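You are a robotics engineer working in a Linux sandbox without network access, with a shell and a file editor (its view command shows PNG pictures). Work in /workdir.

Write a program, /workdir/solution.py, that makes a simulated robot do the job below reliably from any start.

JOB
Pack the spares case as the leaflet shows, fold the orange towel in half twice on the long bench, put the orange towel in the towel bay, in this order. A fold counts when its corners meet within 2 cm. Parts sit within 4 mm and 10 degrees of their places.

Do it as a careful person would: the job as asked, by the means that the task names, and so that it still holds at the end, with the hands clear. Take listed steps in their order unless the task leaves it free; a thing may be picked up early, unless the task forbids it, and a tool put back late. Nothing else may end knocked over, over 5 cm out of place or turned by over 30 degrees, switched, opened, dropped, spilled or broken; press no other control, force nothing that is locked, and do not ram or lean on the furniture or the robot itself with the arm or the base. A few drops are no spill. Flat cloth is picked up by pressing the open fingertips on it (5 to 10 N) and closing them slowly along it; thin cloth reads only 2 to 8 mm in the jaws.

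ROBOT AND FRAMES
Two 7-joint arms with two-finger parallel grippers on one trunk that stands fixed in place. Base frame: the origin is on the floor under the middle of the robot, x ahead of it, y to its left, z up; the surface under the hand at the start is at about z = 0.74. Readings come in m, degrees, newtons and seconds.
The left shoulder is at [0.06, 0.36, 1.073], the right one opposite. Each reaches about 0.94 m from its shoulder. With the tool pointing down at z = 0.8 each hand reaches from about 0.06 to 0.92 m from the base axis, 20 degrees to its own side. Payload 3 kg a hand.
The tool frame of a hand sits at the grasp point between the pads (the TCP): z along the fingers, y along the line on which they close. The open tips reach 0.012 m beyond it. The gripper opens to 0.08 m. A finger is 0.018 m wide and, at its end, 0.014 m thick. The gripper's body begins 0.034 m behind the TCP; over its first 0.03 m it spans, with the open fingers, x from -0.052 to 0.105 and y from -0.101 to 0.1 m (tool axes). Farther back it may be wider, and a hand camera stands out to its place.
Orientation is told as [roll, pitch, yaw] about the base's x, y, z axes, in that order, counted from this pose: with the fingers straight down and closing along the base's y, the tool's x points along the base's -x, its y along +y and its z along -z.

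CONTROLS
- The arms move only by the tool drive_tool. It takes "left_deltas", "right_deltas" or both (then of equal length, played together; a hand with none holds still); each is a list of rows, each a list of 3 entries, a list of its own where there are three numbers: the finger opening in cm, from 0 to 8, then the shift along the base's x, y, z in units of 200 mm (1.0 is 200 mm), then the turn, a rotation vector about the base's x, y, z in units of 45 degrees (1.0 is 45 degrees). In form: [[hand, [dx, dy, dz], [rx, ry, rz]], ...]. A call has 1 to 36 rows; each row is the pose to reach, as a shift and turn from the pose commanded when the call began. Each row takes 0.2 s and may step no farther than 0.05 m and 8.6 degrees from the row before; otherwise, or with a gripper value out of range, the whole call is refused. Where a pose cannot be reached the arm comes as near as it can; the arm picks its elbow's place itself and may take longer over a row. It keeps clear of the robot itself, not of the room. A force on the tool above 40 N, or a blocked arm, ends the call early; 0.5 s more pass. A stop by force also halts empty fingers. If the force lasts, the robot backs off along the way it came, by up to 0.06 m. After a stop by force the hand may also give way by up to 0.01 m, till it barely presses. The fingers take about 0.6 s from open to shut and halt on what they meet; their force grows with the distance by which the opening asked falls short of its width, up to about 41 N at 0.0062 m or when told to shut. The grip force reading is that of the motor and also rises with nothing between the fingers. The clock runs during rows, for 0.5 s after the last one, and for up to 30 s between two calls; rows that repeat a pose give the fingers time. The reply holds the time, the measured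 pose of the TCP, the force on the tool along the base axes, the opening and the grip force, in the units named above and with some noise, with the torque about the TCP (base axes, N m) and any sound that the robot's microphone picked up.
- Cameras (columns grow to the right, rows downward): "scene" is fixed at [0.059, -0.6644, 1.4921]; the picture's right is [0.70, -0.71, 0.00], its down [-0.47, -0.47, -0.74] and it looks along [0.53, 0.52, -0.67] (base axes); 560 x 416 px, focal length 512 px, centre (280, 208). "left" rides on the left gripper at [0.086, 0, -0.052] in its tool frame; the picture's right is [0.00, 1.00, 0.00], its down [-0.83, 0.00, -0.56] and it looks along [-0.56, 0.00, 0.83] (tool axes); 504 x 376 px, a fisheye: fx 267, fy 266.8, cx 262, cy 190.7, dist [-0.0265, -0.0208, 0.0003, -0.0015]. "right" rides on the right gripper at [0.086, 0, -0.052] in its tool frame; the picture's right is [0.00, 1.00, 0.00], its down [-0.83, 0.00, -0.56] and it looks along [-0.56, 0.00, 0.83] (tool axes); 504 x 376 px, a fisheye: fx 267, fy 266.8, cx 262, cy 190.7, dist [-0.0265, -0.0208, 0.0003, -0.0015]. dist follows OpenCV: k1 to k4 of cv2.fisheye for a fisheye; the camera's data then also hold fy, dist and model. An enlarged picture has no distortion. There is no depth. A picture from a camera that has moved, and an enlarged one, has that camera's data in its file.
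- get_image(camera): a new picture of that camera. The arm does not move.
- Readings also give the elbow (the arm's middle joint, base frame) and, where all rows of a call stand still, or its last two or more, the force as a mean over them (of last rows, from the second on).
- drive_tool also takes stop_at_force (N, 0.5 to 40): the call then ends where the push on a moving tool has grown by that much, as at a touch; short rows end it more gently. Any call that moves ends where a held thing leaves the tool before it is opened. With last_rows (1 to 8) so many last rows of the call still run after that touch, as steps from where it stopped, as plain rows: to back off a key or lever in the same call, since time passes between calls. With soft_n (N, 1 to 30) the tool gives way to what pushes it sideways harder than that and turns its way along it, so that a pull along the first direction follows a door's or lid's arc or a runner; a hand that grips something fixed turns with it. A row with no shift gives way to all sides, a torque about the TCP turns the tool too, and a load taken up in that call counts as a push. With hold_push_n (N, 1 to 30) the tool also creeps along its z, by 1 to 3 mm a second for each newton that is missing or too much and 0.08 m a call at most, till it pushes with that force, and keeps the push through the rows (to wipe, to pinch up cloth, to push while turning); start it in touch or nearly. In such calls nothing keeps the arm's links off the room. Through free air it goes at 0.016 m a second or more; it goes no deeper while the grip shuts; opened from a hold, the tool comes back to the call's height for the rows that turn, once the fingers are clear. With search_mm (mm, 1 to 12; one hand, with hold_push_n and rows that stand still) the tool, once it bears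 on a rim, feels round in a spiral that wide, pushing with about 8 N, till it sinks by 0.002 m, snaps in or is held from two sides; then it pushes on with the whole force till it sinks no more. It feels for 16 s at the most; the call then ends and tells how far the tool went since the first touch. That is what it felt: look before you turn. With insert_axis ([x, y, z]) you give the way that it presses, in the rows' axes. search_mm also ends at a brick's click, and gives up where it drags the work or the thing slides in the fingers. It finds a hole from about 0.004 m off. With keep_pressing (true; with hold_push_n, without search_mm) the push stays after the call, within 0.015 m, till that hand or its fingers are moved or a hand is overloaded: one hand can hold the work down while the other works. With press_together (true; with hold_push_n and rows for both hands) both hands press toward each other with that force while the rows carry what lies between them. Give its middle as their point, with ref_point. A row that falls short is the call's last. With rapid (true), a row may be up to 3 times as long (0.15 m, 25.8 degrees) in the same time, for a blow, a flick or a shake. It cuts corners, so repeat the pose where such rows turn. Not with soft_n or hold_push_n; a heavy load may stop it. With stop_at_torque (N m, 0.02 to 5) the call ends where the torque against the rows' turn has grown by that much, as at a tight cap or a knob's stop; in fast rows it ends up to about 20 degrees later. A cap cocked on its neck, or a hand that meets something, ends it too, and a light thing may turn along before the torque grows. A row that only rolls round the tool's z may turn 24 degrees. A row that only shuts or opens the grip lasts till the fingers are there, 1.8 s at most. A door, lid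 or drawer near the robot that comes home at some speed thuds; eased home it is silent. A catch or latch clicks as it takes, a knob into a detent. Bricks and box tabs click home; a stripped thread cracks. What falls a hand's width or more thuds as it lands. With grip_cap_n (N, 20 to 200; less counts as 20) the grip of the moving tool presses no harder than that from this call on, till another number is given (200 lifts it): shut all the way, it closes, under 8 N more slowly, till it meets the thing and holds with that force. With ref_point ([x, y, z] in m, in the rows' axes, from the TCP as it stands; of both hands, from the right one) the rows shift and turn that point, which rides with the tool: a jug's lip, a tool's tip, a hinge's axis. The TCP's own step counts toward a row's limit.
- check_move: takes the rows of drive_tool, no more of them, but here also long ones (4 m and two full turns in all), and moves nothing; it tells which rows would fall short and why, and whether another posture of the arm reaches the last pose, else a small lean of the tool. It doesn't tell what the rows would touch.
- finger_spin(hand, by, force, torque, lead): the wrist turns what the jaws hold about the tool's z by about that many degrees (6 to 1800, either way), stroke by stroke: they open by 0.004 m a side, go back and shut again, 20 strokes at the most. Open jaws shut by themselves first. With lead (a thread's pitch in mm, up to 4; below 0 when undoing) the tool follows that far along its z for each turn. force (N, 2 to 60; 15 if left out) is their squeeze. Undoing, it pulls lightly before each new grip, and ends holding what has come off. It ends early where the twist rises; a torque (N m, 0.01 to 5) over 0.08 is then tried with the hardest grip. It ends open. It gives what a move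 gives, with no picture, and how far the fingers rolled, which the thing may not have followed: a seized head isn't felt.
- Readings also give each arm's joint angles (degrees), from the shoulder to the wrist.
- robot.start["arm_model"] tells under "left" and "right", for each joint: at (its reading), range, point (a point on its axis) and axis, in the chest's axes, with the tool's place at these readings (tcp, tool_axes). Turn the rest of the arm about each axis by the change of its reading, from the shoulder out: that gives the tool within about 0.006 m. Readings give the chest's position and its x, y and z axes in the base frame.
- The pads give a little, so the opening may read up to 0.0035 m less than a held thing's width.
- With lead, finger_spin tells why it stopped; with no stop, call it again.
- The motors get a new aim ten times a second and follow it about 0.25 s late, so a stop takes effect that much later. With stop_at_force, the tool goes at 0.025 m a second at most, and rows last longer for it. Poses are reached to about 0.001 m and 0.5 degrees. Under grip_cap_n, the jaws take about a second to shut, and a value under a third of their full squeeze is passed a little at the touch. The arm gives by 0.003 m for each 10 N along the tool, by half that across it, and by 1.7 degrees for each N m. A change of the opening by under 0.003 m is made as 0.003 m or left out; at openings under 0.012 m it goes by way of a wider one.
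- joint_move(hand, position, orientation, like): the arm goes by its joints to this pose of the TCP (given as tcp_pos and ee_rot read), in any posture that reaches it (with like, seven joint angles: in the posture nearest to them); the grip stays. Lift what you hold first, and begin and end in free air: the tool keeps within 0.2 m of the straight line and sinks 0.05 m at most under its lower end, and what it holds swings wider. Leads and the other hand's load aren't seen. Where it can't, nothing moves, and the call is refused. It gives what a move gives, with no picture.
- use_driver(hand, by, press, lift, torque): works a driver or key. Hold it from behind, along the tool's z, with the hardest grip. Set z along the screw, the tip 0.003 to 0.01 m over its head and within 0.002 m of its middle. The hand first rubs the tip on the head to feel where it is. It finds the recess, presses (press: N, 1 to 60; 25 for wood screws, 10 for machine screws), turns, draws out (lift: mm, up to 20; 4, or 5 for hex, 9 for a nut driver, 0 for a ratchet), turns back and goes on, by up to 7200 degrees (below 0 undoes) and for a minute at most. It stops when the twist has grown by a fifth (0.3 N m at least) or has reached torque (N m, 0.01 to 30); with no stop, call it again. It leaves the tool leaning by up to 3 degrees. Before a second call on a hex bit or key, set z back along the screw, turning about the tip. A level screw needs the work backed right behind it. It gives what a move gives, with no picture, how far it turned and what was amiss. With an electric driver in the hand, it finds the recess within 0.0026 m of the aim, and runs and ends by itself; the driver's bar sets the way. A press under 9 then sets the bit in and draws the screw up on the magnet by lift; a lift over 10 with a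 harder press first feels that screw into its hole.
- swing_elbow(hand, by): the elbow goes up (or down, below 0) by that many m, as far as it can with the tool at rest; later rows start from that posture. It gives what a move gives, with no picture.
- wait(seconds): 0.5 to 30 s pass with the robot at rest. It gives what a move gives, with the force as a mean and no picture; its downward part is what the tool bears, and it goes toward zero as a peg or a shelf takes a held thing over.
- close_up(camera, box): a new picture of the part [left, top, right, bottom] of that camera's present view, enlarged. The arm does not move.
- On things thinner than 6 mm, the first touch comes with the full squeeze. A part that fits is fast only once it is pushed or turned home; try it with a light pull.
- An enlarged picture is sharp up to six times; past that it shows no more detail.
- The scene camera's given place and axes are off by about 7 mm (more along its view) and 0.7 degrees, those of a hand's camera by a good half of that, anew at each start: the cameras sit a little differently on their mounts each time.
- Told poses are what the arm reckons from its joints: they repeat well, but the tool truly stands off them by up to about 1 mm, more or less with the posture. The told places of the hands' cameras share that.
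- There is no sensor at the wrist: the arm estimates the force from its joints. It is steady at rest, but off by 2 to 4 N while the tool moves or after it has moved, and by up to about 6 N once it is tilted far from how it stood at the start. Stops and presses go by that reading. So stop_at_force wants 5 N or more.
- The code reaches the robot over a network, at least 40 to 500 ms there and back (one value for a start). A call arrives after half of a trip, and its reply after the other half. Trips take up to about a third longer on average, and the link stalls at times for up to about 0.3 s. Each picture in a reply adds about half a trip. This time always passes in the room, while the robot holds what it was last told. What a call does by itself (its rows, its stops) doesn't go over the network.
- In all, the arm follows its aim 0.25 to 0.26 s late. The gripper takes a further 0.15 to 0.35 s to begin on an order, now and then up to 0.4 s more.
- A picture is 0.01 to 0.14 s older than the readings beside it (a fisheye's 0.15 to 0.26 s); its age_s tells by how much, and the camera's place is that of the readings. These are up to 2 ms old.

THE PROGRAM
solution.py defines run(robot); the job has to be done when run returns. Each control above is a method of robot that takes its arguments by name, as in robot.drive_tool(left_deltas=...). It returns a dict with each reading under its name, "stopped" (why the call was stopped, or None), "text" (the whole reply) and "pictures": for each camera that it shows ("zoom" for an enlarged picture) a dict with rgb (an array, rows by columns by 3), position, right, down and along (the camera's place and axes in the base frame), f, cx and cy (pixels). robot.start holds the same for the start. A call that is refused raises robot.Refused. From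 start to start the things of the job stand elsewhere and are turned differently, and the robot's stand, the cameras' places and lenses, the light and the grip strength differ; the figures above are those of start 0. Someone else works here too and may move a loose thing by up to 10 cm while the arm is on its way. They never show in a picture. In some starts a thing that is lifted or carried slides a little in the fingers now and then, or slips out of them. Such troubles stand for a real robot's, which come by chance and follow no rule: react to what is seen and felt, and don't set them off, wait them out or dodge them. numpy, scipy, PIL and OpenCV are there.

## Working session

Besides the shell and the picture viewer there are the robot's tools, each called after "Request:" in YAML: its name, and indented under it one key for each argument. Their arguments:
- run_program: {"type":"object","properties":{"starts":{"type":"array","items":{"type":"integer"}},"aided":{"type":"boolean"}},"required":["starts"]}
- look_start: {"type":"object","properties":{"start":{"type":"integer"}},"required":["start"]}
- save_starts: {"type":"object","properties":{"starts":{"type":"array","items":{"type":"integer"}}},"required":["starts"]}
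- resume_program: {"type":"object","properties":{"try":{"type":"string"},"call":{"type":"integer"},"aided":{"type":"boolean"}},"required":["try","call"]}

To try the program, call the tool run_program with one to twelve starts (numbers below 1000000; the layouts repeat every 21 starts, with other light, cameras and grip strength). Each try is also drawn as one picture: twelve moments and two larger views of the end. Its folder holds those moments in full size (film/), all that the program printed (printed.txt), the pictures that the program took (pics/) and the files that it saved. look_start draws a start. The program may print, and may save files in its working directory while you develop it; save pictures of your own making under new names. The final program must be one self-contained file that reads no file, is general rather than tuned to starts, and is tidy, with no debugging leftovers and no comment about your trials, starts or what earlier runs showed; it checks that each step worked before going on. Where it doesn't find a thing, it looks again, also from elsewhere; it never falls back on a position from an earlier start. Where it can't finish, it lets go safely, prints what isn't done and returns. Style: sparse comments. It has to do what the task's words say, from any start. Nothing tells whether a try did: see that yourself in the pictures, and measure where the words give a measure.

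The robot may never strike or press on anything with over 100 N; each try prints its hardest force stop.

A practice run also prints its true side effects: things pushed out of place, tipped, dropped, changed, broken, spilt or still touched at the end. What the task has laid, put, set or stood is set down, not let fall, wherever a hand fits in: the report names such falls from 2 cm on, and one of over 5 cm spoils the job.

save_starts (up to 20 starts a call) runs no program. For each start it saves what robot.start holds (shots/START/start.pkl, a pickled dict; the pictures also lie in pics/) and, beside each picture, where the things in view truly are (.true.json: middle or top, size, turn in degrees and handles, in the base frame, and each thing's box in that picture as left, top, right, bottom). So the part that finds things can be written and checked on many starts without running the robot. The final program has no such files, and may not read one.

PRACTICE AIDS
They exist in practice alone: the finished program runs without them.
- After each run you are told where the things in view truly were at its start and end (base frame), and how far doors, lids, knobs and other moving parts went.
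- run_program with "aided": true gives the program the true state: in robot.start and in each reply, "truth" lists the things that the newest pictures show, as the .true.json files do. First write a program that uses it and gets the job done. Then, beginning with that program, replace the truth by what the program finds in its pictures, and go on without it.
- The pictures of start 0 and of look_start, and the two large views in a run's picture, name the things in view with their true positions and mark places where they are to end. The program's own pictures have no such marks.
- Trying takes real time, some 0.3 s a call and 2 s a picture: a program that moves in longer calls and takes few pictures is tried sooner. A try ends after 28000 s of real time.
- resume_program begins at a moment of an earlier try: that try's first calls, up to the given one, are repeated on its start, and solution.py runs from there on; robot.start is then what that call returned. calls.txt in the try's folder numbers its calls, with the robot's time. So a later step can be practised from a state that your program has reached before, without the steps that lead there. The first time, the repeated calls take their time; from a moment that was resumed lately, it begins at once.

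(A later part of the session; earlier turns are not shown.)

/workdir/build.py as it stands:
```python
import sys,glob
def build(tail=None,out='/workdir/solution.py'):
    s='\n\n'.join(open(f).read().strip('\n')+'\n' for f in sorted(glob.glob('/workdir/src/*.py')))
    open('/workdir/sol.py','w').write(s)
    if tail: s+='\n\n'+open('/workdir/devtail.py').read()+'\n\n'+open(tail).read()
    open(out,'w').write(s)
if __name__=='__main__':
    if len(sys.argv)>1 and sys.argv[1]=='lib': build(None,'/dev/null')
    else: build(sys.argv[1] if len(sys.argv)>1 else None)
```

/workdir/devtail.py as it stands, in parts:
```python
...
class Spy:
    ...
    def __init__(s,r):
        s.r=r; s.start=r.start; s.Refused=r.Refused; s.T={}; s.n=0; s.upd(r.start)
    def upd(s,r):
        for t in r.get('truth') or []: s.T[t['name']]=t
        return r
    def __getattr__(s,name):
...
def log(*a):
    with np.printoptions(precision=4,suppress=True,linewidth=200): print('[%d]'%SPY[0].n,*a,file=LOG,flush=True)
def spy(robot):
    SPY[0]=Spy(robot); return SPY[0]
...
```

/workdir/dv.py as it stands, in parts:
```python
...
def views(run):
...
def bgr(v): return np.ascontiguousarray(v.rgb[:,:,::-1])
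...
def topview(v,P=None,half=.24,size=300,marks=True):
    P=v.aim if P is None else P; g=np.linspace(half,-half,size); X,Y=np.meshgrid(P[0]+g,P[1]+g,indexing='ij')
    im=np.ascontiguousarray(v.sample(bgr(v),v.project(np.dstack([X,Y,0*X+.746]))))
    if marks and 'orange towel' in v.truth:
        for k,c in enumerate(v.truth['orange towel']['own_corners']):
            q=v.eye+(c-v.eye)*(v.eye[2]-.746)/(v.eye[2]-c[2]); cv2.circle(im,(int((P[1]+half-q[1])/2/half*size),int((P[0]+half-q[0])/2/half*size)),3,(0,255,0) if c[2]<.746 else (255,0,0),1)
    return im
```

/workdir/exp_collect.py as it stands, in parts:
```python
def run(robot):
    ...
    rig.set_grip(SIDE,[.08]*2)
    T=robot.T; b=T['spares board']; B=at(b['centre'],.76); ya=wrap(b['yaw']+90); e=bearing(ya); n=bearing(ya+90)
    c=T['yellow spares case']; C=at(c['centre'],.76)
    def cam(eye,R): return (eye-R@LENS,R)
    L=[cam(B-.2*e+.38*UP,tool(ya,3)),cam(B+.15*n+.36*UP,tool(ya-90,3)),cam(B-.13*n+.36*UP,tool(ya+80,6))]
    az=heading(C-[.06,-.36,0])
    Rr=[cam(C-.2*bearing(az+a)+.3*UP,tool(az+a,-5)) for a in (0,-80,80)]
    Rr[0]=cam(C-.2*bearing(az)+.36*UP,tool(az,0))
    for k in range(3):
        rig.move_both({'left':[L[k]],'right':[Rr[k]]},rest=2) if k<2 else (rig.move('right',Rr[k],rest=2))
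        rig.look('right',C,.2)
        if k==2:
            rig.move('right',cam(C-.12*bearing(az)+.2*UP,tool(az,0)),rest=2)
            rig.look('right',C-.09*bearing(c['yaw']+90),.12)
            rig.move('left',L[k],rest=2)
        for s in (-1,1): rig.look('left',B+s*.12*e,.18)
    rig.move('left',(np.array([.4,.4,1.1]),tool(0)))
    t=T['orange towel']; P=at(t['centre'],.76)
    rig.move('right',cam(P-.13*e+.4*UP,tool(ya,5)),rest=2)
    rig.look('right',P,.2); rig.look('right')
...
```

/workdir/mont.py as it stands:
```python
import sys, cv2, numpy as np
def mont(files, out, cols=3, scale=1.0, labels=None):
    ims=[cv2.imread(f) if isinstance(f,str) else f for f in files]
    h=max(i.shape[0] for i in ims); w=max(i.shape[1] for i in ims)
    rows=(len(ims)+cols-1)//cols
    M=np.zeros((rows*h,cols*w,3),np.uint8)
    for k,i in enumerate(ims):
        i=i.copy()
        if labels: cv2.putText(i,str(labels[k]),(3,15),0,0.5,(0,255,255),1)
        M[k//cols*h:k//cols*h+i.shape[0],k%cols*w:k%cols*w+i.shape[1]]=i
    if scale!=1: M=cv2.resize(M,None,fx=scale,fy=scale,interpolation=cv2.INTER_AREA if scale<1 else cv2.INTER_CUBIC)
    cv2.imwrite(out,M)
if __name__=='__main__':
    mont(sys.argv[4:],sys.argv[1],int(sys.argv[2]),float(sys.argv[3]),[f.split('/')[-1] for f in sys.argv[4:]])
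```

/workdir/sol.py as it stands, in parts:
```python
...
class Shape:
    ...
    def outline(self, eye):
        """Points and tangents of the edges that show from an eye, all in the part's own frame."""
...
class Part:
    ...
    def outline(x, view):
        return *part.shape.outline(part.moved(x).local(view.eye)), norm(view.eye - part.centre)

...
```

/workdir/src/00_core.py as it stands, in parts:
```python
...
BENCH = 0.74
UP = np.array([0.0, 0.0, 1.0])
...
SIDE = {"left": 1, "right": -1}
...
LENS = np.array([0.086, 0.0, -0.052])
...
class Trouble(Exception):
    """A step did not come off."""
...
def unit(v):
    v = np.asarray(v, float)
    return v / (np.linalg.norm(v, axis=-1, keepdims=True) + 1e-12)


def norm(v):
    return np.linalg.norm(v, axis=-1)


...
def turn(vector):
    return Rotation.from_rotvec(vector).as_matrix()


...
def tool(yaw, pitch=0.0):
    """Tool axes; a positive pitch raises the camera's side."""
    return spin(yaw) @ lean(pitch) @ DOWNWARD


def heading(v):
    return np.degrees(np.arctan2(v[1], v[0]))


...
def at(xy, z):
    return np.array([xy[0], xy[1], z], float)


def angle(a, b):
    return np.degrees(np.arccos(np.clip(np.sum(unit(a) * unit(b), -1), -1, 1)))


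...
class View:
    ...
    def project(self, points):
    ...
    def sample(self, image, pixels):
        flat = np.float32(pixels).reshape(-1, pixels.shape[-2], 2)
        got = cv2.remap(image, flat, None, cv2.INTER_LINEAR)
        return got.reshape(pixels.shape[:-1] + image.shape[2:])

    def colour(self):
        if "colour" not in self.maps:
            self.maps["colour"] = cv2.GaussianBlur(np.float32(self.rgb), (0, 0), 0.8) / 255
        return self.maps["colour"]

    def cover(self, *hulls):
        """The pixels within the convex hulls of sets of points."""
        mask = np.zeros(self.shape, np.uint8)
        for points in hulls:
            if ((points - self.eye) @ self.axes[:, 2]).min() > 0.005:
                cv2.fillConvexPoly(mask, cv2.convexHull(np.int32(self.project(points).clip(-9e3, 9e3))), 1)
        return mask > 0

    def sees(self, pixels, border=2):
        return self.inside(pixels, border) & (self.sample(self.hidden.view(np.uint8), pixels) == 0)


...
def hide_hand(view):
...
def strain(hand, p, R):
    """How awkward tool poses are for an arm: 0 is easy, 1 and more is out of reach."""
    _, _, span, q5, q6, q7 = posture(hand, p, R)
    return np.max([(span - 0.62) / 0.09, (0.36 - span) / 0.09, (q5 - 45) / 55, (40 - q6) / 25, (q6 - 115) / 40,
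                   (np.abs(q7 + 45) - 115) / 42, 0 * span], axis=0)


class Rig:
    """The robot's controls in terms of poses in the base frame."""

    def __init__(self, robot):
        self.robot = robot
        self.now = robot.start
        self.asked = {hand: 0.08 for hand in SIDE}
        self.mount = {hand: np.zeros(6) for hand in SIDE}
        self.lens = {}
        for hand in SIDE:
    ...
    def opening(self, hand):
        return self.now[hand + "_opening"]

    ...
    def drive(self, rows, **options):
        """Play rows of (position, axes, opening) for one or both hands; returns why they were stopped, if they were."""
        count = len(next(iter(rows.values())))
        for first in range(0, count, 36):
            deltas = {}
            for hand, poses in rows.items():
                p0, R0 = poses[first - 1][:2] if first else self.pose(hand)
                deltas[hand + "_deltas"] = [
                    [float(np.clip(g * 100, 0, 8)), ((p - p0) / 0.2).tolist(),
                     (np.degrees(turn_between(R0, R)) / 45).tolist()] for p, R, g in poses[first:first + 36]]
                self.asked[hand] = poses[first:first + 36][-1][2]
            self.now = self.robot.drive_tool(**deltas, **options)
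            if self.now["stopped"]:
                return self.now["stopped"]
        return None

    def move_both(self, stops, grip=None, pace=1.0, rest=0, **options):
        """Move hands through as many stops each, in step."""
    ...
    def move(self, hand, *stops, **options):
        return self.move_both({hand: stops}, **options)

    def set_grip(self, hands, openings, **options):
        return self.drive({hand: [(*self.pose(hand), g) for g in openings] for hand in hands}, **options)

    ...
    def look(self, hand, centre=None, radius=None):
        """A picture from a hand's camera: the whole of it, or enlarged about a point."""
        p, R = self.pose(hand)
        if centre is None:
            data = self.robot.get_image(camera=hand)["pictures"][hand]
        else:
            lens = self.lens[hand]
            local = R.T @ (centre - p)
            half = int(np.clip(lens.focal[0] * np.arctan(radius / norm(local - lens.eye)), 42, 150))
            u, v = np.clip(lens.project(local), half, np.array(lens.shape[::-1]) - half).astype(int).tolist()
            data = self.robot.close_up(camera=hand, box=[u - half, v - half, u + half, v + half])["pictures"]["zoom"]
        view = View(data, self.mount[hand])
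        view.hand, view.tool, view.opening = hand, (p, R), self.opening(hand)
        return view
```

View /workdir/tmp/m.png

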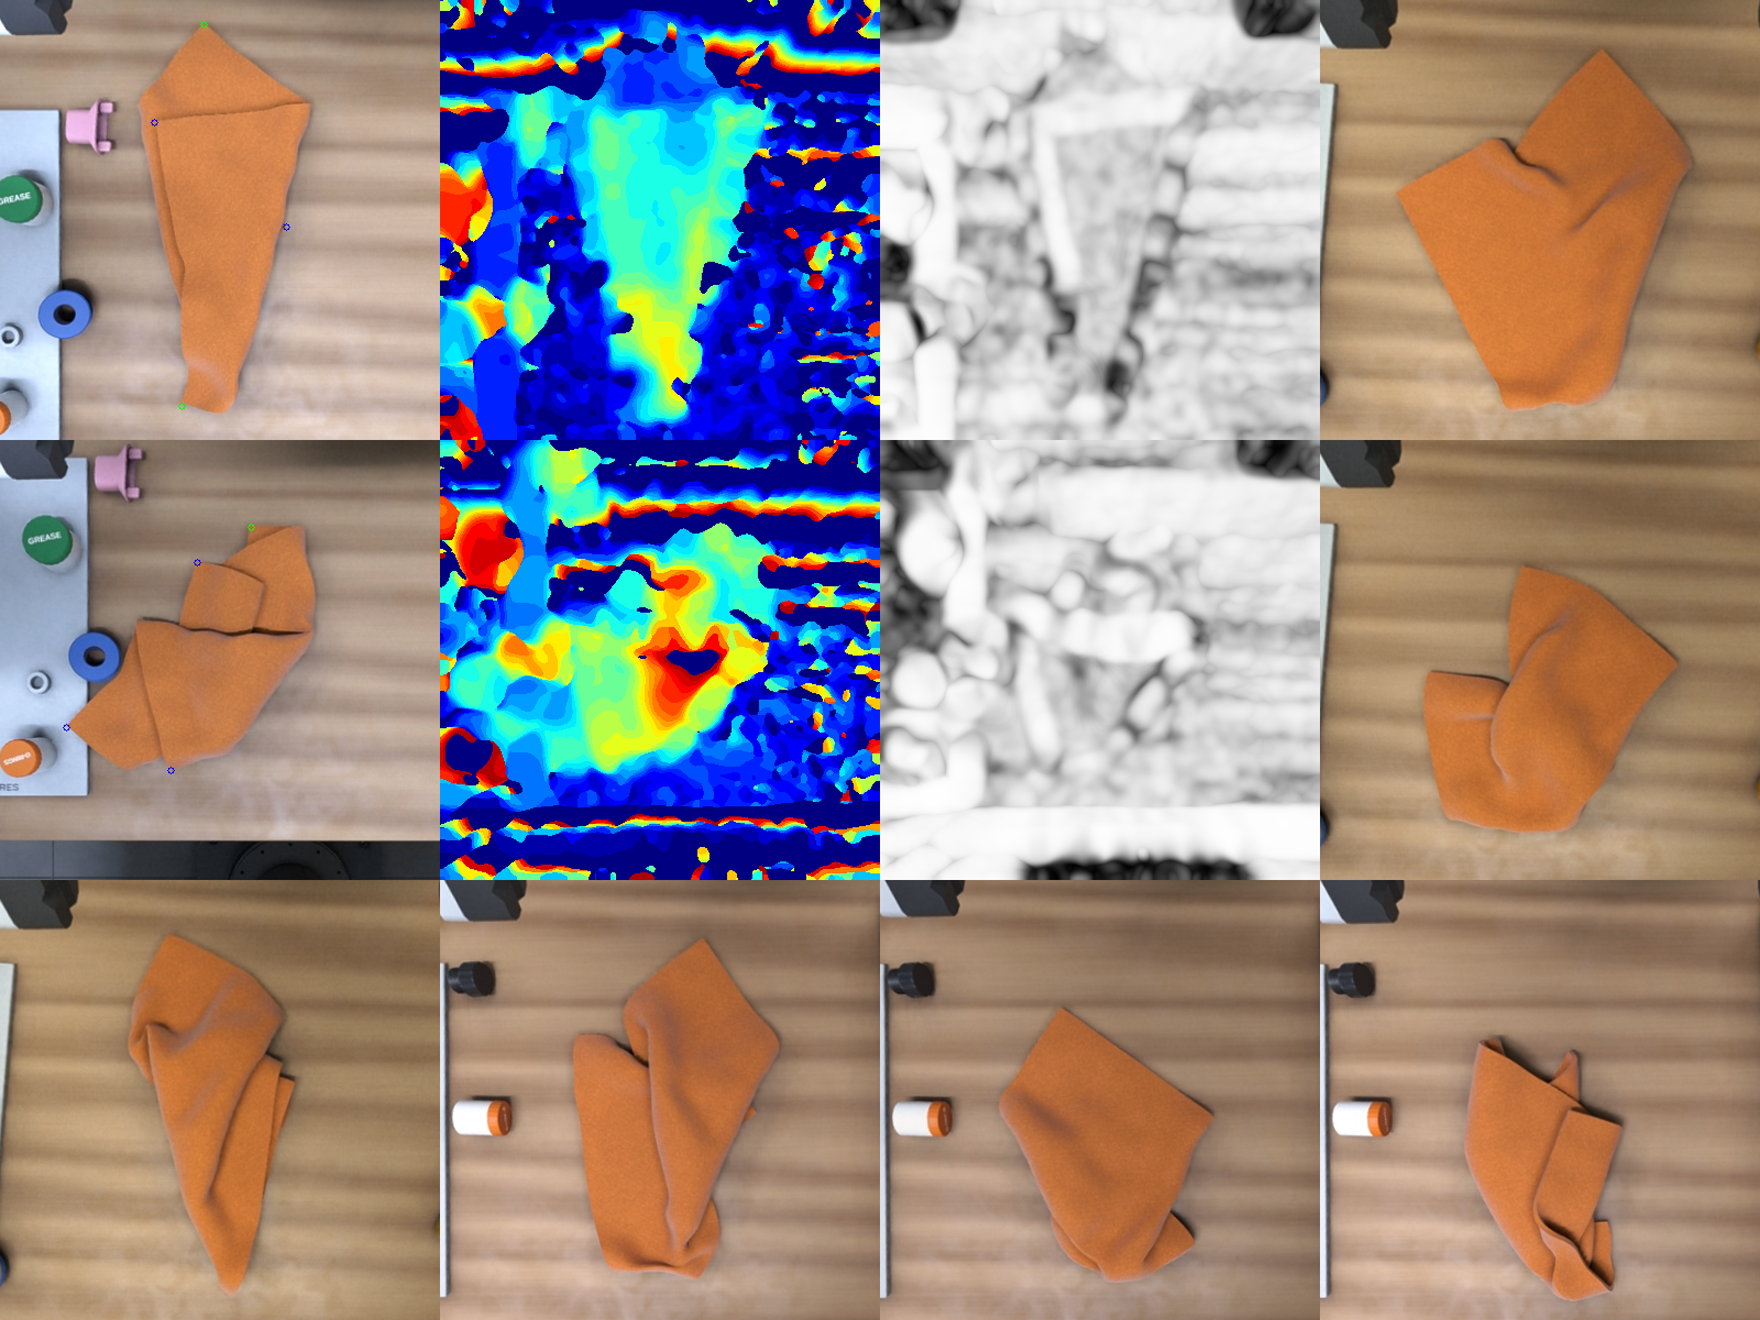

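```bash
cd /workdir
python3 - <<'EOF'
s=open('/workdir/src/00_core.py').read()
s=s.replace('''            if self.now["stopped"]:
                return self.now["stopped"]
''','''            if self.now["stopped"] or "out of reach" in self.now["text"]:
                return self.now["stopped"] or "out of reach"
''')
s=s.replace('''        view.hand, view.tool, view.opening = hand, (p, R), self.opening(hand)
''','''        view.hand, view.tool, view.opening = hand, (p, R), self.opening(hand)
        hide_hand(view)
''')
s=s.replace('''    def cover(self, *hulls):''','''    def tone(self):
        """Log ratios of red and of blue to green, and log brightness."""
        if "tone" not in self.maps:
            r, g, b = cv2.split(np.log(self.colour() + 0.02))
            self.maps["tone"] = cv2.merge([r - g, b - g, (r + g + b) / 3])
        return self.maps["tone"]

    def cover(self, *hulls):''')
s=s.replace('''class Rig:
''','''def eased(hand, p, R, limit=0.7):
    """The tool's axes, leaning away from the shoulder as far as the reach calls for."""
    axis = np.cross(unit((p - [0.06, 0.36 * SIDE[hand], 0]) * [1, 1, 0]), UP)
    options = turn(np.radians(np.arange(0, 46, 3))[:, None] * axis) @ R
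    load = strain(hand, np.tile(p, (len(options), 1)), options)
    return options[np.argmin(np.maximum(load, limit))]


class Rig:
''')
open('/workdir/src/00_core.py','w').write(s)
EOF
cat > src/60_cloth.py <<'EOF'
# ---------------------------------------------------------------- seeing the towel

def blur(image, sigma):
    return cv2.GaussianBlur(np.float32(image), (0, 0), sigma)


class Corner:
    """A tip of the towel's outline: the directions and lengths of its two edges, and how like a real corner it is."""

    def __init__(self, point, ways, lengths, score):
        self.point, self.ways, self.lengths, self.score = point, ways, lengths, score
        self.inward = unit(ways[0] + ways[1])


class Cloth:
    """The towel from above: its outline, and its height over the bench from the parallax of its weave."""
    CELL, HALF, PITCH = 0.00125, 0.27, 0.002

    def __init__(self, views, middle):
        steps = np.arange(-self.HALF, self.HALF, self.CELL)
        self.origin = middle[:2] - self.HALF
        self.xy = np.dstack(np.meshgrid(middle[0] + steps, middle[1] + steps))
        votes, sights, wood = 0, 0, True
        for view in views:
            pixels = view.project(self.plane(0.004))
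            seen, tone = view.sees(pixels), view.sample(view.tone(), pixels)
            warm = seen & (tone[..., 0] > 0.05) & (tone[..., 1] < -0.03) & (tone[..., 1] > -0.6)
            if warm.sum() < 1000:
                raise Trouble("the bench is not in sight")
            tone = tone - np.median(tone[warm & (tone[..., 0] < np.percentile(tone[warm][:, 0], 60))], axis=0)
            votes += seen * (tone[..., 0] > 0.15) * (tone[..., 1] < 0.05) * (tone[..., 1] > -0.75)
            sights += seen
            wood &= seen & (norm(tone[..., :2]) < 0.1)
        mask = cv2.morphologyEx(np.uint8(votes > 0.6 * sights), cv2.MORPH_OPEN, np.ones((3, 3)))
        contours, _ = cv2.findContours(mask, cv2.RETR_EXTERNAL, cv2.CHAIN_APPROX_NONE)
        contour = max(contours, key=cv2.contourArea, default=None)
        self.area = 0 if contour is None else cv2.contourArea(contour) * self.CELL ** 2
        if self.area < 0.004:
            raise Trouble("the towel is not in sight")
        self.mask = cv2.drawContours(np.zeros_like(mask), [contour], 0, 1, -1) > 0
        self.whole = not (ndimage.binary_dilation(self.mask, iterations=3) & ~ndimage.binary_erosion(sights > 0)).any()
        self.centre = at(self.xy[self.mask].mean(0), BENCH)
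        self.outline = self.trace(self.origin + contour[:, 0] * self.CELL)
        self.height = self.relief(views, ndimage.binary_erosion(wood, iterations=10))
        self.corners = self.find_corners()

    def plane(self, height):
        return np.dstack([self.xy, np.full(self.xy.shape[:2], BENCH + height)])

    def trace(self, points):
        """Evenly spaced points, anticlockwise."""
        if cv2.contourArea(np.float32(points), True) < 0:
            points = points[::-1]
        points = ndimage.gaussian_filter1d(points, 1.2, axis=0, mode="wrap")
        run = np.r_[0, np.cumsum(norm(np.diff(points, axis=0)))]
        even = np.arange(0, run[-1], self.PITCH)
        return np.c_[np.interp(even, run, points[:, 0]), np.interp(even, run, points[:, 1]), np.full(len(even), BENCH)]

    def relief(self, views, wood):
        weaves = []
        for view in views:
            grey = np.log(np.float32(view.rgb).mean(-1) + 5)
            weaves.append(np.tanh((blur(grey, 0.7) - blur(grey, 2.5)) / 0.015) * ~view.hidden)
        levels = np.arange(-0.008, 0.052, 0.0015)
        match = []
        for level in levels:
            layers = [view.sample(weave, view.project(self.plane(level))) for view, weave in zip(views, weaves)]
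            power = sum(layer ** 2 for layer in layers)
            match.append(blur(sum(layers) ** 2 - power, 3.2) / (blur(power, 3.2) + 1e-4))
        match = np.array(match)
        fine = np.arange(levels[0], 0.008, 0.0002)
        on_wood = ndimage.map_coordinates(match[:, wood].sum(1), [(fine - levels[0]) / 0.0015])
        return ndimage.median_filter(levels[match.argmax(0)], 5) - fine[on_wood.argmax()]

    def read(self, grid, points):
        cells = np.rint((np.asarray(points)[..., :2] - self.origin) / self.CELL).astype(int).clip(0, len(grid) - 1)
        return grid[cells[..., 1], cells[..., 0]]

    def find_corners(self):
        line = self.outline
        ahead, behind = (unit(np.roll(line, -k, axis=0) - line) for k in (11, -11))
        tip = np.where(np.cross(ahead, behind)[:, 2] > 0, angle(ahead, behind), 180)
        corners = []
        for i in np.nonzero((tip < 128) & (tip == ndimage.minimum_filter1d(tip, 17, mode="wrap")))[0]:
            sides = [line[(i + sign * np.arange(140)) % len(line)] for sign in (1, -1)]
            ways = [unit(side[13:20].mean(0) - side[3:8].mean(0)) for side in sides]
            point = line[i] - 0.001 * unit(ways[0] + ways[1])
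            lengths, rough = [], 0
            for side, way, sign in zip(sides, ways, (1, -1)):
                along = unit(side[8:] - side[:-8])
                bent = angle(along[2:], unit(side[10:] - point)) > 28
                lengths.append(norm(side[(bent.argmax() if bent.any() else 130) + 6] - point))
                rough += np.abs((side[2:20] - point) @ np.cross(UP, way)).mean()
            patch = [point + a * ways[0] + b * ways[1] for a in (0.01, 0.02, 0.03) for b in (0.01, 0.02, 0.03)]
            thick = max(np.mean(self.read(self.height, patch)) - 0.007, 0)
            score = np.exp(-((angle(*ways) - 90) / 20) ** 2 - (rough / 0.006) ** 2) / (1 + (thick / 0.005) ** 2)
            corners.append(Corner(point, ways, lengths, score))
        return corners
EOF
cat > exp_cloth.py <<'EOF'
def park(rig,*hands):
    rig.move_both({h:[(at(rig.pose(h)[0],max(rig.pose(h)[0][2],.9)),rig.pose(h)[1]),(np.array([.42,.36*SIDE[h],1.05]),tool(-45*SIDE[h]))] for h in hands},grip=.08)
def corners(robot,tag='',pic=True):
    pic and robot.get_image(camera='scene'); t=robot.T['orange towel']; C=np.array(t['own_corners'])
    log(tag,C.tolist(),norm(C-np.roll(C,-1,0)),{k:v for k,v in t.items() if k not in ('own_corners','corners','box','name','centre')}); return C
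def top(rig,P,hand='right',h=.40):
    V=[]
    for d in ([-.13,-.07,0],[-.13,.07,0],[-.03,0,0]):
        R=tool(0,24+np.degrees((d[0]+.05)/.45)); rig.move(hand,(at(P,.74+h)+d-R@LENS,R),rest=2,grip=.08); V.append(rig.look(hand,at(P,.745),.24))
    corners(SPY[0],'top',False)
    return Cloth(V,P)
def pinch(rig,spots,width=.04,press=7,pics=False):
    rig.move_both({h:[(at(p,.88),R),(at(p,.795),R)] for h,(p,R) in spots.items()},grip=width)
    for hand,(spot,R) in spots.items():
        rig.move(hand,(at(spot,.746),R),stop_at_force=5,pace=.3)
        z=rig.pose(hand)[0][2]; pics and rig.look(hand,rig.pose(hand)[0],.06)
        rig.set_grip([hand],[width]+list(np.arange(width,0,-.005))+[0,0,0],hold_push_n=press)
        log('pinch',hand,spot,z,rig.pose(hand)[0],rig.opening(hand))
    rig.move_both({h:[(rig.pose(h)[0]+.03*UP,rig.pose(h)[1])] for h in spots},rest=2)
    log('lifted',[(rig.opening(h),rig.now[h+'_grip_force']) for h in spots]); pics and [rig.look(h,rig.pose(h)[0],.06) for h in spots]
    return all(rig.opening(h)>.001 for h in spots)
def near_yaw(hand,yaw,period=180): return (yaw+45*SIDE[hand]+period/2)%period-period/2-45*SIDE[hand]
def lane(robot):
    robot.get_image(camera='scene'); robot.get_image(camera='left'); robot.get_image(camera='right')
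    T=robot.T; b=T['long bench']; return b['top'][0]-.389, T['spares board']['centre'][1]-.08-.2
def both(rig,y0,w,*pts,**k):
    def pose(h,x,z): p=np.array([x,y0+SIDE[h]*w,z]); return p,eased(h,p,tool(-90*SIDE[h]))
    return rig.move_both({h:[pose(h,x,z) for x,z in pts] for h in SIDE},**k)
EOF
cat >> dv.py <<'EOF'
def clothpic(c,v,size=400,half=.24):
    im=topview(v,c.centre,half,size); P=c.centre
    px=lambda q: (int((P[1]+half-q[1])/2/half*size),int((P[0]+half-q[0])/2/half*size))
    g=np.linspace(half,-half,size); X,Y=np.meshgrid(P[0]+g,P[1]+g,indexing='ij'); W=np.dstack([X,Y])
    H=cv2.applyColorMap(np.uint8((c.read(c.height,W)/.03).clip(0,1)*255),cv2.COLORMAP_JET)*c.read(c.mask,W)[...,None]
    for k in c.corners:
        for w,l in zip(k.ways,k.lengths): cv2.line(H,px(k.point),px(k.point+w*l),(255,255,255) if k.score>.3 else (110,110,110),1)
        cv2.putText(H,'%.2f'%k.score,px(k.point-.02*k.inward+[0,.02,0]),0,.4,(255,255,255),1)
    cv2.putText(H,'%.4f %s'%(c.area,c.whole),(3,12),0,.4,(255,255,255),1)
    return np.hstack([im,H])
def cloths(run,by='top'):
    V=[v for v in views(run) if v.by==by]
    for v in V: sol.hide_hand(v)
    return [(sol.Cloth(V[i:i+3],V[i].aim),V[i+2]) for i in range(0,len(V)-2,3)]
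EOF
cat > exp_t3.py <<'EOF'
exec(open('/workdir/exp_cloth.py').read())
def run(robot):
    robot=spy(robot); rig=Rig(robot); x0,y0=.36,-.05
    P=np.array([.58,y0,.74]); c=top(rig,P); park(rig,'right')
    for attempt in range(2):
        T=np.array(robot.T['orange towel']['own_corners']); K={}
        for i,t in enumerate(T):
            k=min(c.corners,key=lambda k:norm((k.point-t)[:2]))
            if norm((k.point-t)[:2])<.02: K[i]=k
        log([(i,k.point,k.score) for i,k in K.items()])
        i=max([i for i in K if (i+1)%4 in K],key=lambda i:K[i].score*K[(i+1)%4].score); A,B=sorted([K[i],K[(i+1)%4]],key=lambda k:-k.point[1])
        spots={}
        for h,k,o in (('left',A,B),('right',B,A)):
            a,b=sorted(k.ways,key=lambda w:-w@(o.point-k.point)); spots[h]=(k.point+.016*a+.030*b,tool(heading(a)))
        s=-np.sign(np.cross(a,b)[2])*-1; s=1 if np.cross(a,b)[2]>0 else -1
        if not pinch(rig,spots,pics=True): return
        rig.move_both({h:[(rig.pose(h)[0]+.15*UP,rig.pose(h)[1])] for h in SIDE})
        u=lambda d: x0+.21+s*d
        both(rig,y0,.11,(u(-.18),1.02),rest=4); corners(robot,'hang2'); rig.look('right'); log(rig.now['left_wrist_force'],rig.now['right_wrist_force'])
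        both(rig,y0,.11,(u(-.2),1.01),(u(-.15),.95),(u(-.08),.92),(u(.12),.785),(u(.105),.762),rest=2); corners(robot,'down')
        rig.look('right',rig.pose('right')[0],.06)
        rig.set_grip(SIDE,[.01,.02,.03,.04,.04]); rig.look('right',rig.pose('right')[0],.06); park(rig,'left','right')
        c=top(rig,P); park(rig,'right')
EOF
python3 build.py exp_t3.py; sed -n 14,18p runs/012_start7/calls.txt | cut -c1-100
```

```text
14 34.7 s drive_tool
15 38.4 s drive_tool
16 38.5 s close_up
17 42.1 s drive_tool
18 44.8 s drive_tool
```

Request:
resume_program:
  try: "012_start7"
  call: 16
  aided: true

```text
start 7: the program crashed; ended at 39 s after 0 calls; force stops 0; side effects: none; picture: runs/013_start7/film.png
truly, at the start (base frame, m): yellow spares case middle [0.571, -0.421, 0.755], turned -117.0 degrees; green grease pot middle [0.684, 0.308, 0.761], turned -99.0 degrees; orange seal pot middle [0.506, 0.265, 0.768], turned -94.0 degrees; blue line spool middle [0.422, 0.157, 0.761], turned 94.0 degrees; teal defog bottle middle [0.619, 0.189, 0.782], turned -141.0 degrees; marker beacon middle [0.703, 0.179, 0.779], turned -102.0 degrees; black valve stopper middle [0.46, 0.306, 0.763], turned -53.0 degrees; brass valve insert middle [0.567, 0.159, 0.76], turned -150.0 degrees; pink mouthpiece middle [0.479, 0.177, 0.767], turned -74.0 degrees; purple torch battery middle [0.644, 0.259, 0.78], turned 147.0 degrees; inflator nipple middle [0.528, 0.328, 0.761], turned -59.0 degrees; orange towel middle [0.635, -0.009, 0.758], its own corners [[0.614, -0.065, 0.743], [0.534, -0.005, 0.755], [0.586, 0.084, 0.752], [0.774, -0.081, 0.743]], 41% lying open; long bench top [0.749, -0.59, 0.74], turned -90.0 degrees; towel bay top [0.645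, -0.457, 0.745], turned -117.0 degrees; spares board middle [0.556, 0.223, 0.748], turned -94.0 degrees
truly, at the end (base frame, m): yellow spares case middle [0.571, -0.421, 0.755], turned -117.0 degrees; green grease pot middle [0.684, 0.308, 0.761], turned -99.0 degrees; orange seal pot middle [0.506, 0.265, 0.768], turned -94.0 degrees; blue line spool middle [0.422, 0.157, 0.761], turned 94.0 degrees; teal defog bottle middle [0.619, 0.189, 0.782], turned -141.0 degrees; marker beacon middle [0.703, 0.179, 0.779], turned -102.0 degrees; black valve stopper middle [0.46, 0.306, 0.763], turned -53.0 degrees; brass valve insert middle [0.567, 0.159, 0.76], turned -150.0 degrees; pink mouthpiece middle [0.479, 0.177, 0.767], turned -74.0 degrees; purple torch battery middle [0.644, 0.259, 0.78], turned 147.0 degrees; inflator nipple middle [0.528, 0.328, 0.761], turned -59.0 degrees; orange towel middle [0.563, -0.082, 0.748], its own corners [[0.605, 0.076, 0.743], [0.74, -0.113, 0.746], [0.603, -0.062, 0.743], [0.438, -0.054, 0.743]], 68% lying open; long bench top [0.749, -0.59, 0.74], turned -90.0 degrees; towel bay top [0.645, -0.457, 0.745], turned -117.0 degrees; spares board middle [0.556, 0.223, 0.748], turned -94.0 degrees; spares leaflet middle [0.961, -0.053, 0.873], turned -78.0 degrees
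Traceback (most recent call last):
  File "solution.py", line 781, in run
    robot=spy(robot); rig=Rig(robot); x0,y0=.36,-.05
                          ~~~^^^^^^^
  File "solution.py", line 241, in __init__
    data = robot.start["pictures"][hand]
           ~~~~~~~~~~~~~~~~~~~~~~~^^^^^^
KeyError: 'left'
```

```bash
cd /workdir && python3 - <<'EOF'
s=open('devtail.py').read()
s=s.replace("s.T={}; s.n=0; s.upd(r.start)\n","""s.T={}; s.n=0; s.upd(r.start)
        if not all(h in (r.start.get('pictures') or {}) for h in SIDE):
            got=[s.upd(r.get_image(camera=h)) for h in SIDE]; s.n=2; s.start={**got[1],'pictures':{**got[0]['pictures'],**got[1]['pictures']}}
""")
open('devtail.py','w').write(s)
EOF
python3 build.py exp_t3.py
```

```text
(no output)
```

Request:
resume_program:
  try: "012_start7"
  call: 16
  aided: true

```text
start 7: the program crashed; ended at 39 s after 2 calls; force stops 0; side effects: none; picture: runs/014_start7/film.png
truly, at the start (base frame, m): yellow spares case middle [0.571, -0.421, 0.755], turned -117.0 degrees; green grease pot middle [0.684, 0.308, 0.761], turned -99.0 degrees; orange seal pot middle [0.506, 0.265, 0.768], turned -94.0 degrees; blue line spool middle [0.422, 0.157, 0.761], turned 94.0 degrees; teal defog bottle middle [0.619, 0.189, 0.782], turned -141.0 degrees; marker beacon middle [0.703, 0.179, 0.779], turned -102.0 degrees; black valve stopper middle [0.46, 0.306, 0.763], turned -53.0 degrees; brass valve insert middle [0.567, 0.159, 0.76], turned -150.0 degrees; pink mouthpiece middle [0.479, 0.177, 0.767], turned -74.0 degrees; purple torch battery middle [0.644, 0.259, 0.78], turned 147.0 degrees; inflator nipple middle [0.528, 0.328, 0.761], turned -59.0 degrees; orange towel middle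 [0.635, -0.009, 0.758], its own corners [[0.614, -0.065, 0.743], [0.534, -0.005, 0.755], [0.586, 0.084, 0.752], [0.774, -0.081, 0.743]], 41% lying open; long bench top [0.749, -0.59, 0.74], turned -90.0 degrees; towel bay top [0.645, -0.457, 0.745], turned -117.0 degrees; spares board middle [0.556, 0.223, 0.748], turned -94.0 degrees
truly, at the end (base frame, m): yellow spares case middle [0.571, -0.421, 0.755], turned -117.0 degrees; green grease pot middle [0.684, 0.308, 0.761], turned -99.0 degrees; orange seal pot middle [0.506, 0.265, 0.768], turned -94.0 degrees; blue line spool middle [0.422, 0.157, 0.761], turned 94.0 degrees; teal defog bottle middle [0.619, 0.189, 0.782], turned -141.0 degrees; marker beacon middle [0.703, 0.179, 0.779], turned -102.0 degrees; black valve stopper middle [0.46, 0.306, 0.763], turned -53.0 degrees; brass valve insert middle [0.567, 0.159, 0.76], turned -150.0 degrees; pink mouthpiece middle [0.479, 0.177, 0.767], turned -74.0 degrees; purple torch battery middle [0.644, 0.259, 0.78], turned 147.0 degrees; inflator nipple middle [0.528, 0.328, 0.761], turned -59.0 degrees; orange towel middle [0.563, -0.082, 0.748], its own corners [[0.605, 0.076, 0.743], [0.74, -0.113, 0.746], [0.603, -0.062, 0.743], [0.438, -0.054, 0.743]], 68% lying open; long bench top [0.749, -0.59, 0.74], turned -90.0 degrees; towel bay top [0.645, -0.457, 0.745], turned -117.0 degrees; spares board middle [0.556, 0.223, 0.748], turned -94.0 degrees; spares leaflet middle [0.961, -0.053, 0.873], turned -78.0 degrees
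Traceback (most recent call last):
  File "solution.py", line 783, in run
    robot=spy(robot); rig=Rig(robot); x0,y0=.36,-.05
                          ~~~^^^^^^^
  File "solution.py", line 242, in __init__
    p, R = self.pose(hand)
           ~~~~~~~~~^^^^^^
  File "solution.py", line 247, in pose
    R = Rotation.from_euler("xyz", self.now[hand + "_ee_rot"], degrees=True).as_matrix() @ DOWNWARD
                                   ~~~~~~~~^^^^^^^^^^^^^^^^^^
KeyError: 'left_ee_rot'
```

```bash
cd /workdir && sed -i "s/s.n=2; s.start={\*\*got\[1\],/s.n=3; s.start={**r.wait(seconds=.5),/" devtail.py && grep -n "s.n=3" devtail.py && python3 build.py exp_t3.py && python3 -c "
from dv import *
import time
V=[v for v in views('/workdir/runs/011_start9') if v.by=='top']
for v in V: sol.hide_hand(v)
t=time.time(); c=sol.Cloth(V[4:6],V[4].aim); print(time.time()-t); cv2.imwrite('tmp/m.png',clothpic(c,V[4]))"
```

```text
7:            got=[s.upd(r.get_image(camera=h)) for h in SIDE]; s.n=3; s.start={**r.wait(seconds=.5),'pictures':{**got[0]['pictures'],**got[1]['pictures']}}
1.3172638416290283
```

Request:
resume_program:
  try: "012_start7"
  call: 16
  aided: true

```text
start 7: the program ran to its end; ended at 113 s after 47 calls; force stops 0; side effects: spares towel is still touched; picture: runs/015_start7/film.png
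truly, at the start (base frame, m): yellow spares case middle [0.571, -0.421, 0.755], turned -117.0 degrees; green grease pot middle [0.684, 0.308, 0.761], turned -99.0 degrees; orange seal pot middle [0.506, 0.265, 0.768], turned -94.0 degrees; blue line spool middle [0.422, 0.157, 0.761], turned 94.0 degrees; teal defog bottle middle [0.619, 0.189, 0.782], turned -141.0 degrees; marker beacon middle [0.703, 0.179, 0.779], turned -102.0 degrees; black valve stopper middle [0.46, 0.306, 0.763], turned -53.0 degrees; brass valve insert middle [0.567, 0.159, 0.76], turned -150.0 degrees; pink mouthpiece middle [0.479, 0.177, 0.767], turned -74.0 degrees; purple torch battery middle [0.644, 0.259, 0.78], turned 147.0 degrees; inflator nipple middle [0.528, 0.328, 0.761], turned -59.0 degrees; orange towel middle [0.635, -0.009, 0.758], its own corners [[0.614, -0.065, 0.743], [0.534, -0.005, 0.755], [0.586, 0.084, 0.752], [0.774, -0.081, 0.743]], 41% lying open; long bench top [0.749, -0.59, 0.74], turned -90.0 degrees; towel bay top [0.645, -0.457, 0.745], turned -117.0 degrees; spares board middle [0.556, 0.223, 0.748], turned -94.0 degrees
truly, at the end (base frame, m): yellow spares case middle [0.571, -0.421, 0.755], turned -117.0 degrees; green grease pot middle [0.684, 0.308, 0.761], turned -99.0 degrees; orange seal pot middle [0.506, 0.265, 0.768], turned -94.0 degrees; blue line spool middle [0.422, 0.157, 0.761], turned 94.0 degrees; teal defog bottle middle [0.619, 0.189, 0.782], turned -141.0 degrees; marker beacon middle [0.703, 0.179, 0.779], turned -102.0 degrees; black valve stopper middle [0.46, 0.306, 0.763], turned -53.0 degrees; brass valve insert middle [0.567, 0.159, 0.76], turned -150.0 degrees; pink mouthpiece middle [0.479, 0.177, 0.767], turned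 -74.0 degrees; purple torch battery middle [0.644, 0.259, 0.78], turned 147.0 degrees; inflator nipple middle [0.528, 0.328, 0.761], turned -59.0 degrees; orange towel middle [0.591, -0.049, 0.747], its own corners [[0.716, 0.092, 0.743], [0.731, -0.182, 0.746], [0.456, -0.188, 0.743], [0.494, 0.081, 0.754]], 94% lying open; long bench top [0.749, -0.59, 0.74], turned -90.0 degrees; towel bay top [0.645, -0.457, 0.745], turned -117.0 degrees; spares board middle [0.556, 0.223, 0.748], turned -94.0 degrees
```

```bash
cd /workdir && sed -E 's/ +/ /g' runs/015_start7/log.txt | cut -c1-220; grep -c "out of reach" runs/015_start7/drive.txt; python3 -c "
from dv import *
ims=[]
for c,v in cloths('/workdir/runs/015_start7'): p=clothpic(c,v,330); ims+=[p[:,:330],p[:,330:]]
ims+=[cv2.resize(bgr(v),(330,330)) for v in views('/workdir/runs/015_start7') if v.by!='top']
mont(ims,'tmp/m.png',5,1)
"
```

```text
[9] top [[0.605, 0.076, 0.743], [0.74, -0.113, 0.746], [0.603, -0.062, 0.743], [0.438, -0.054, 0.743]] [0.2323 0.1462 0.1652 0.2116] {'top_z': 0.772, 'lies_open': 0.68}
[10] [(0, array([0.6047, 0.0746, 0.74 ]), np.float64(0.8420144904150461)), (1, array([ 0.7372, -0.113 , 0.74 ]), np.float64(0.7987772828062404))]
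[14] pinch left [0.5864 0.0467 0.74 ] 0.757 [0.5864 0.0461 0.7563] 0.0044
[17] pinch right [ 0.7037 -0.1217 0.74 ] 0.7568 [ 0.7047 -0.1214 0.7565] 0.0044
[18] lifted [(0.0044, 26.8), (0.0044, 27.5)]
[23] hang2 [[0.399, 0.075, 0.991], [0.399, -0.18, 0.99], [0.405, -0.181, 0.78], [0.388, 0.081, 0.785]] [0.255 0.2101 0.2626 0.2064] {'top_z': 1.022, 'lies_open': 0.15}
[24] [0.0, 0.1, -1.5] [-3.1, 0.5, -1.9]
[26] down [[0.692, 0.076, 0.743], [0.692, -0.179, 0.743], [0.464, -0.194, 0.743], [0.465, 0.084, 0.743]] [0.255 0.2285 0.278 0.2271] {'top_z': 0.767, 'lies_open': 0.87}
[36] top [[0.729, 0.082, 0.743], [0.731, -0.185, 0.745], [0.464, -0.194, 0.743], [0.465, 0.084, 0.743]] [0.267 0.2672 0.278 0.264 ] {'top_z': 0.749, 'lies_open': 0.97}
[37] [(0, array([0.7275, 0.0789, 0.74 ]), np.float64(0.20549870699313763)), (1, array([ 0.7286, -0.1836, 0.74 ]), np.float64(0.573223858820709)), (2, array([ 0.4644, -0.1901, 0.74 ]), np.float64(0.9034827973301218)), (3,
[41] pinch left [0.4967 0.0691 0.74 ] 0.757 [0.4974 0.0689 0.7557] 0.0048
[44] pinch right [ 0.4939 -0.1724 0.74 ] 0.7728 [ 0.4952 -0.1724 0.756 ] 0.0
[45] lifted [(0.0048, 27.0), (0.0, 21.0)]
0
```

View /workdir/tmp/m.png

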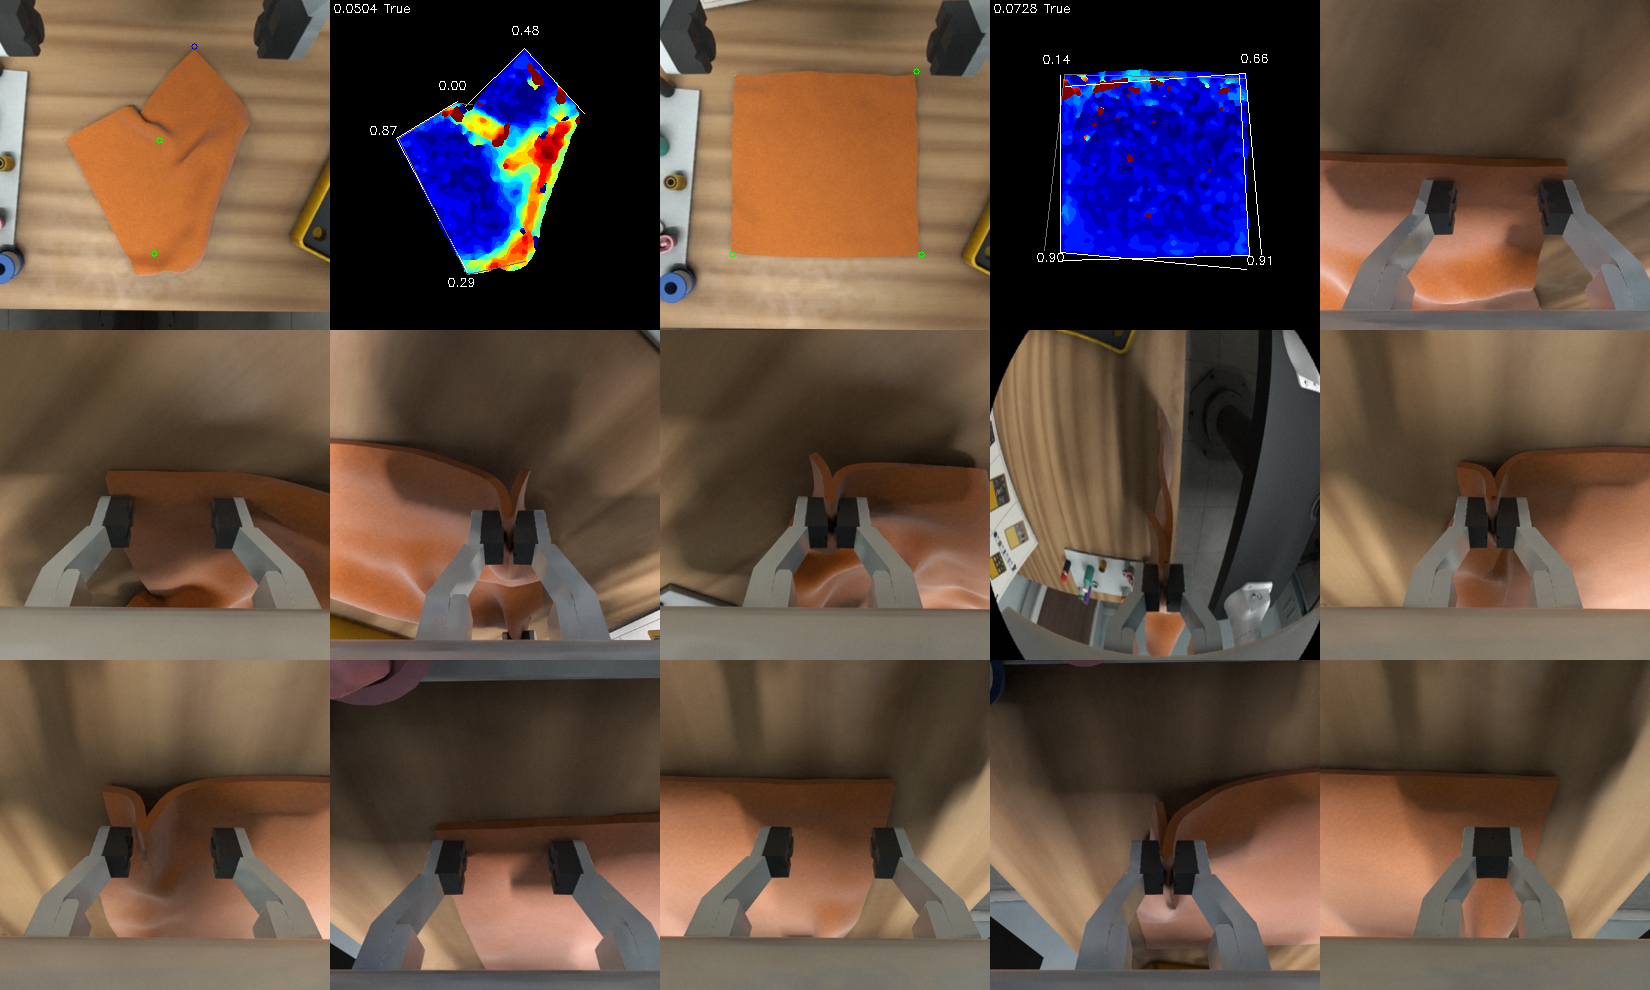

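```bash
cd /workdir
python3 - <<'EOF'
s=open('exp_cloth.py').read()
s=s.replace("""        rig.move(hand,(at(spot,.746),R),stop_at_force=5,pace=.3)
""","""        for k in range(3):
            rig.move(hand,(at(spot,.746),R),stop_at_force=6,pace=.3)
            if rig.pose(hand)[0][2]<expect+.005: break
""").replace("press=7,pics=False):","press=7,pics=False,expect=.758):").replace("[width]+list","[width]*3+list").replace("(at(p,.795),R)","(at(p,expect+.025),R)")
open('exp_cloth.py','w').write(s)
EOF
cat > exp_t4.py <<'EOF'
exec(open('/workdir/exp_cloth.py').read())
def rect(c):
    B=cv2.boxPoints(cv2.minAreaRect(np.float32(c.outline[:,:2]))); return np.c_[B,[.74]*4]
def run(robot):
    robot=spy(robot); rig=Rig(robot); x0,y0=.36,-.05
    P=np.array([.58,y0,.74]); c=top(rig,P); park(rig,'right')
    B=rect(c); M=(B+np.roll(B,1,0))/2; A,Bm=M[M[:,1].argmax()],M[M[:,1].argmin()]; a=unit(Bm-A); log(B)
    if not pinch(rig,{'left':(A+.02*a,tool(heading(a))),'right':(Bm-.02*a,tool(heading(-a)))},pics=True): return
    x=A[0]; w=norm(A-Bm)/2-.02
    both(rig,y0,w,(x,.91),rest=4); corners(robot,'hang'); rig.look('right')
    both(rig,y0,w,(x,.895),(x-.04,.86),(x-.09,.84),(x-.17,.775),rest=2); corners(robot,'down'); rig.look('right')
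    rig.set_grip(SIDE,[.01,.02,.03,.04,.04]); rig.look('right',rig.pose('right')[0],.06); park(rig,'left','right')
    c=top(rig,P); B=rect(c); log(B); C=B.mean(0); e=max([B[1]-B[0],B[2]-B[1]],key=norm)
    yaw=near_yaw('right',heading(e)+90)
    if not pinch(rig,{'right':(C,tool(yaw))},width=.06,pics=True,expect=.764): return
    R=tool(90); rig.move('right',(at(C,.91),tool(yaw)),(at([.62,y0],.91),R),rest=4); corners(robot,'hang'); rig.look('right')
    rig.move('right',*[(at([.62-d,y0],z),R) for d,z in ((0,.895),(.04,.86),(.09,.84),(.17,.785))],rest=2); corners(robot,'down'); rig.look('right')
    rig.set_grip(['right'],[.02,.03,.04,.05,.05]); rig.look('right',rig.pose('right')[0],.06); rig.move('right',(rig.pose('right')[0]+.1*UP,R))
    c=top(rig,P); park(rig,'right')
EOF
python3 build.py exp_t4.py; cat runs/015_start7/calls.txt | sed -n 48,56p
```

```text
48 88.5 s close_up
49 90.2 s drive_tool
50 90.3 s close_up
51 91.9 s drive_tool
52 91.9 s close_up
53 96.3 s drive_tool
54 99.0 s drive_tool
55 101.5 s drive_tool
56 101.6 s close_up
```

Request:
resume_program:
  try: "015_start7"
  call: 53
  aided: true

```text
start 7: the program ran to its end; ended at 184 s after 57 calls; force stops 0; side effects: none; picture: runs/016_start7/film.png
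truly, at the start (base frame, m): yellow spares case middle [0.571, -0.421, 0.755], turned -117.0 degrees; green grease pot middle [0.684, 0.308, 0.761], turned -99.0 degrees; orange seal pot middle [0.506, 0.265, 0.768], turned -94.0 degrees; blue line spool middle [0.422, 0.157, 0.761], turned 94.0 degrees; teal defog bottle middle [0.619, 0.189, 0.782], turned -141.0 degrees; marker beacon middle [0.703, 0.179, 0.779], turned -102.0 degrees; black valve stopper middle [0.46, 0.306, 0.763], turned -53.0 degrees; brass valve insert middle [0.567, 0.159, 0.76], turned -150.0 degrees; pink mouthpiece middle [0.479, 0.177, 0.767], turned -74.0 degrees; purple torch battery middle [0.644, 0.259, 0.78], turned 147.0 degrees; inflator nipple middle [0.528, 0.328, 0.761], turned -59.0 degrees; orange towel middle [0.635, -0.009, 0.758], its own corners [[0.614, -0.065, 0.743], [0.534, -0.005, 0.755], [0.586, 0.084, 0.752], [0.774, -0.081, 0.743]], 41% lying open; long bench top [0.749, -0.59, 0.74], turned -90.0 degrees; towel bay top [0.645, -0.457, 0.745], turned -117.0 degrees; spares board middle [0.556, 0.223, 0.748], turned -94.0 degrees
truly, at the end (base frame, m): yellow spares case middle [0.571, -0.421, 0.755], turned -117.0 degrees; green grease pot middle [0.684, 0.308, 0.761], turned -99.0 degrees; orange seal pot middle [0.506, 0.265, 0.768], turned -94.0 degrees; blue line spool middle [0.422, 0.157, 0.761], turned 94.0 degrees; teal defog bottle middle [0.619, 0.189, 0.782], turned -141.0 degrees; marker beacon middle [0.703, 0.179, 0.779], turned -102.0 degrees; black valve stopper middle [0.46, 0.306, 0.763], turned -53.0 degrees; brass valve insert middle [0.567, 0.159, 0.76], turned -150.0 degrees; pink mouthpiece middle [0.479, 0.177, 0.767], turned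 -74.0 degrees; purple torch battery middle [0.644, 0.259, 0.78], turned 147.0 degrees; inflator nipple middle [0.528, 0.328, 0.761], turned -59.0 degrees; orange towel middle [0.493, -0.046, 0.754], its own corners [[0.513, 0.027, 0.743], [0.572, 0.021, 0.752], [0.584, 0.012, 0.743], [0.524, 0.0, 0.742]], 30% lying open; long bench top [0.749, -0.59, 0.74], turned -90.0 degrees; towel bay top [0.645, -0.457, 0.745], turned -117.0 degrees; spares board middle [0.556, 0.223, 0.748], turned -94.0 degrees
```

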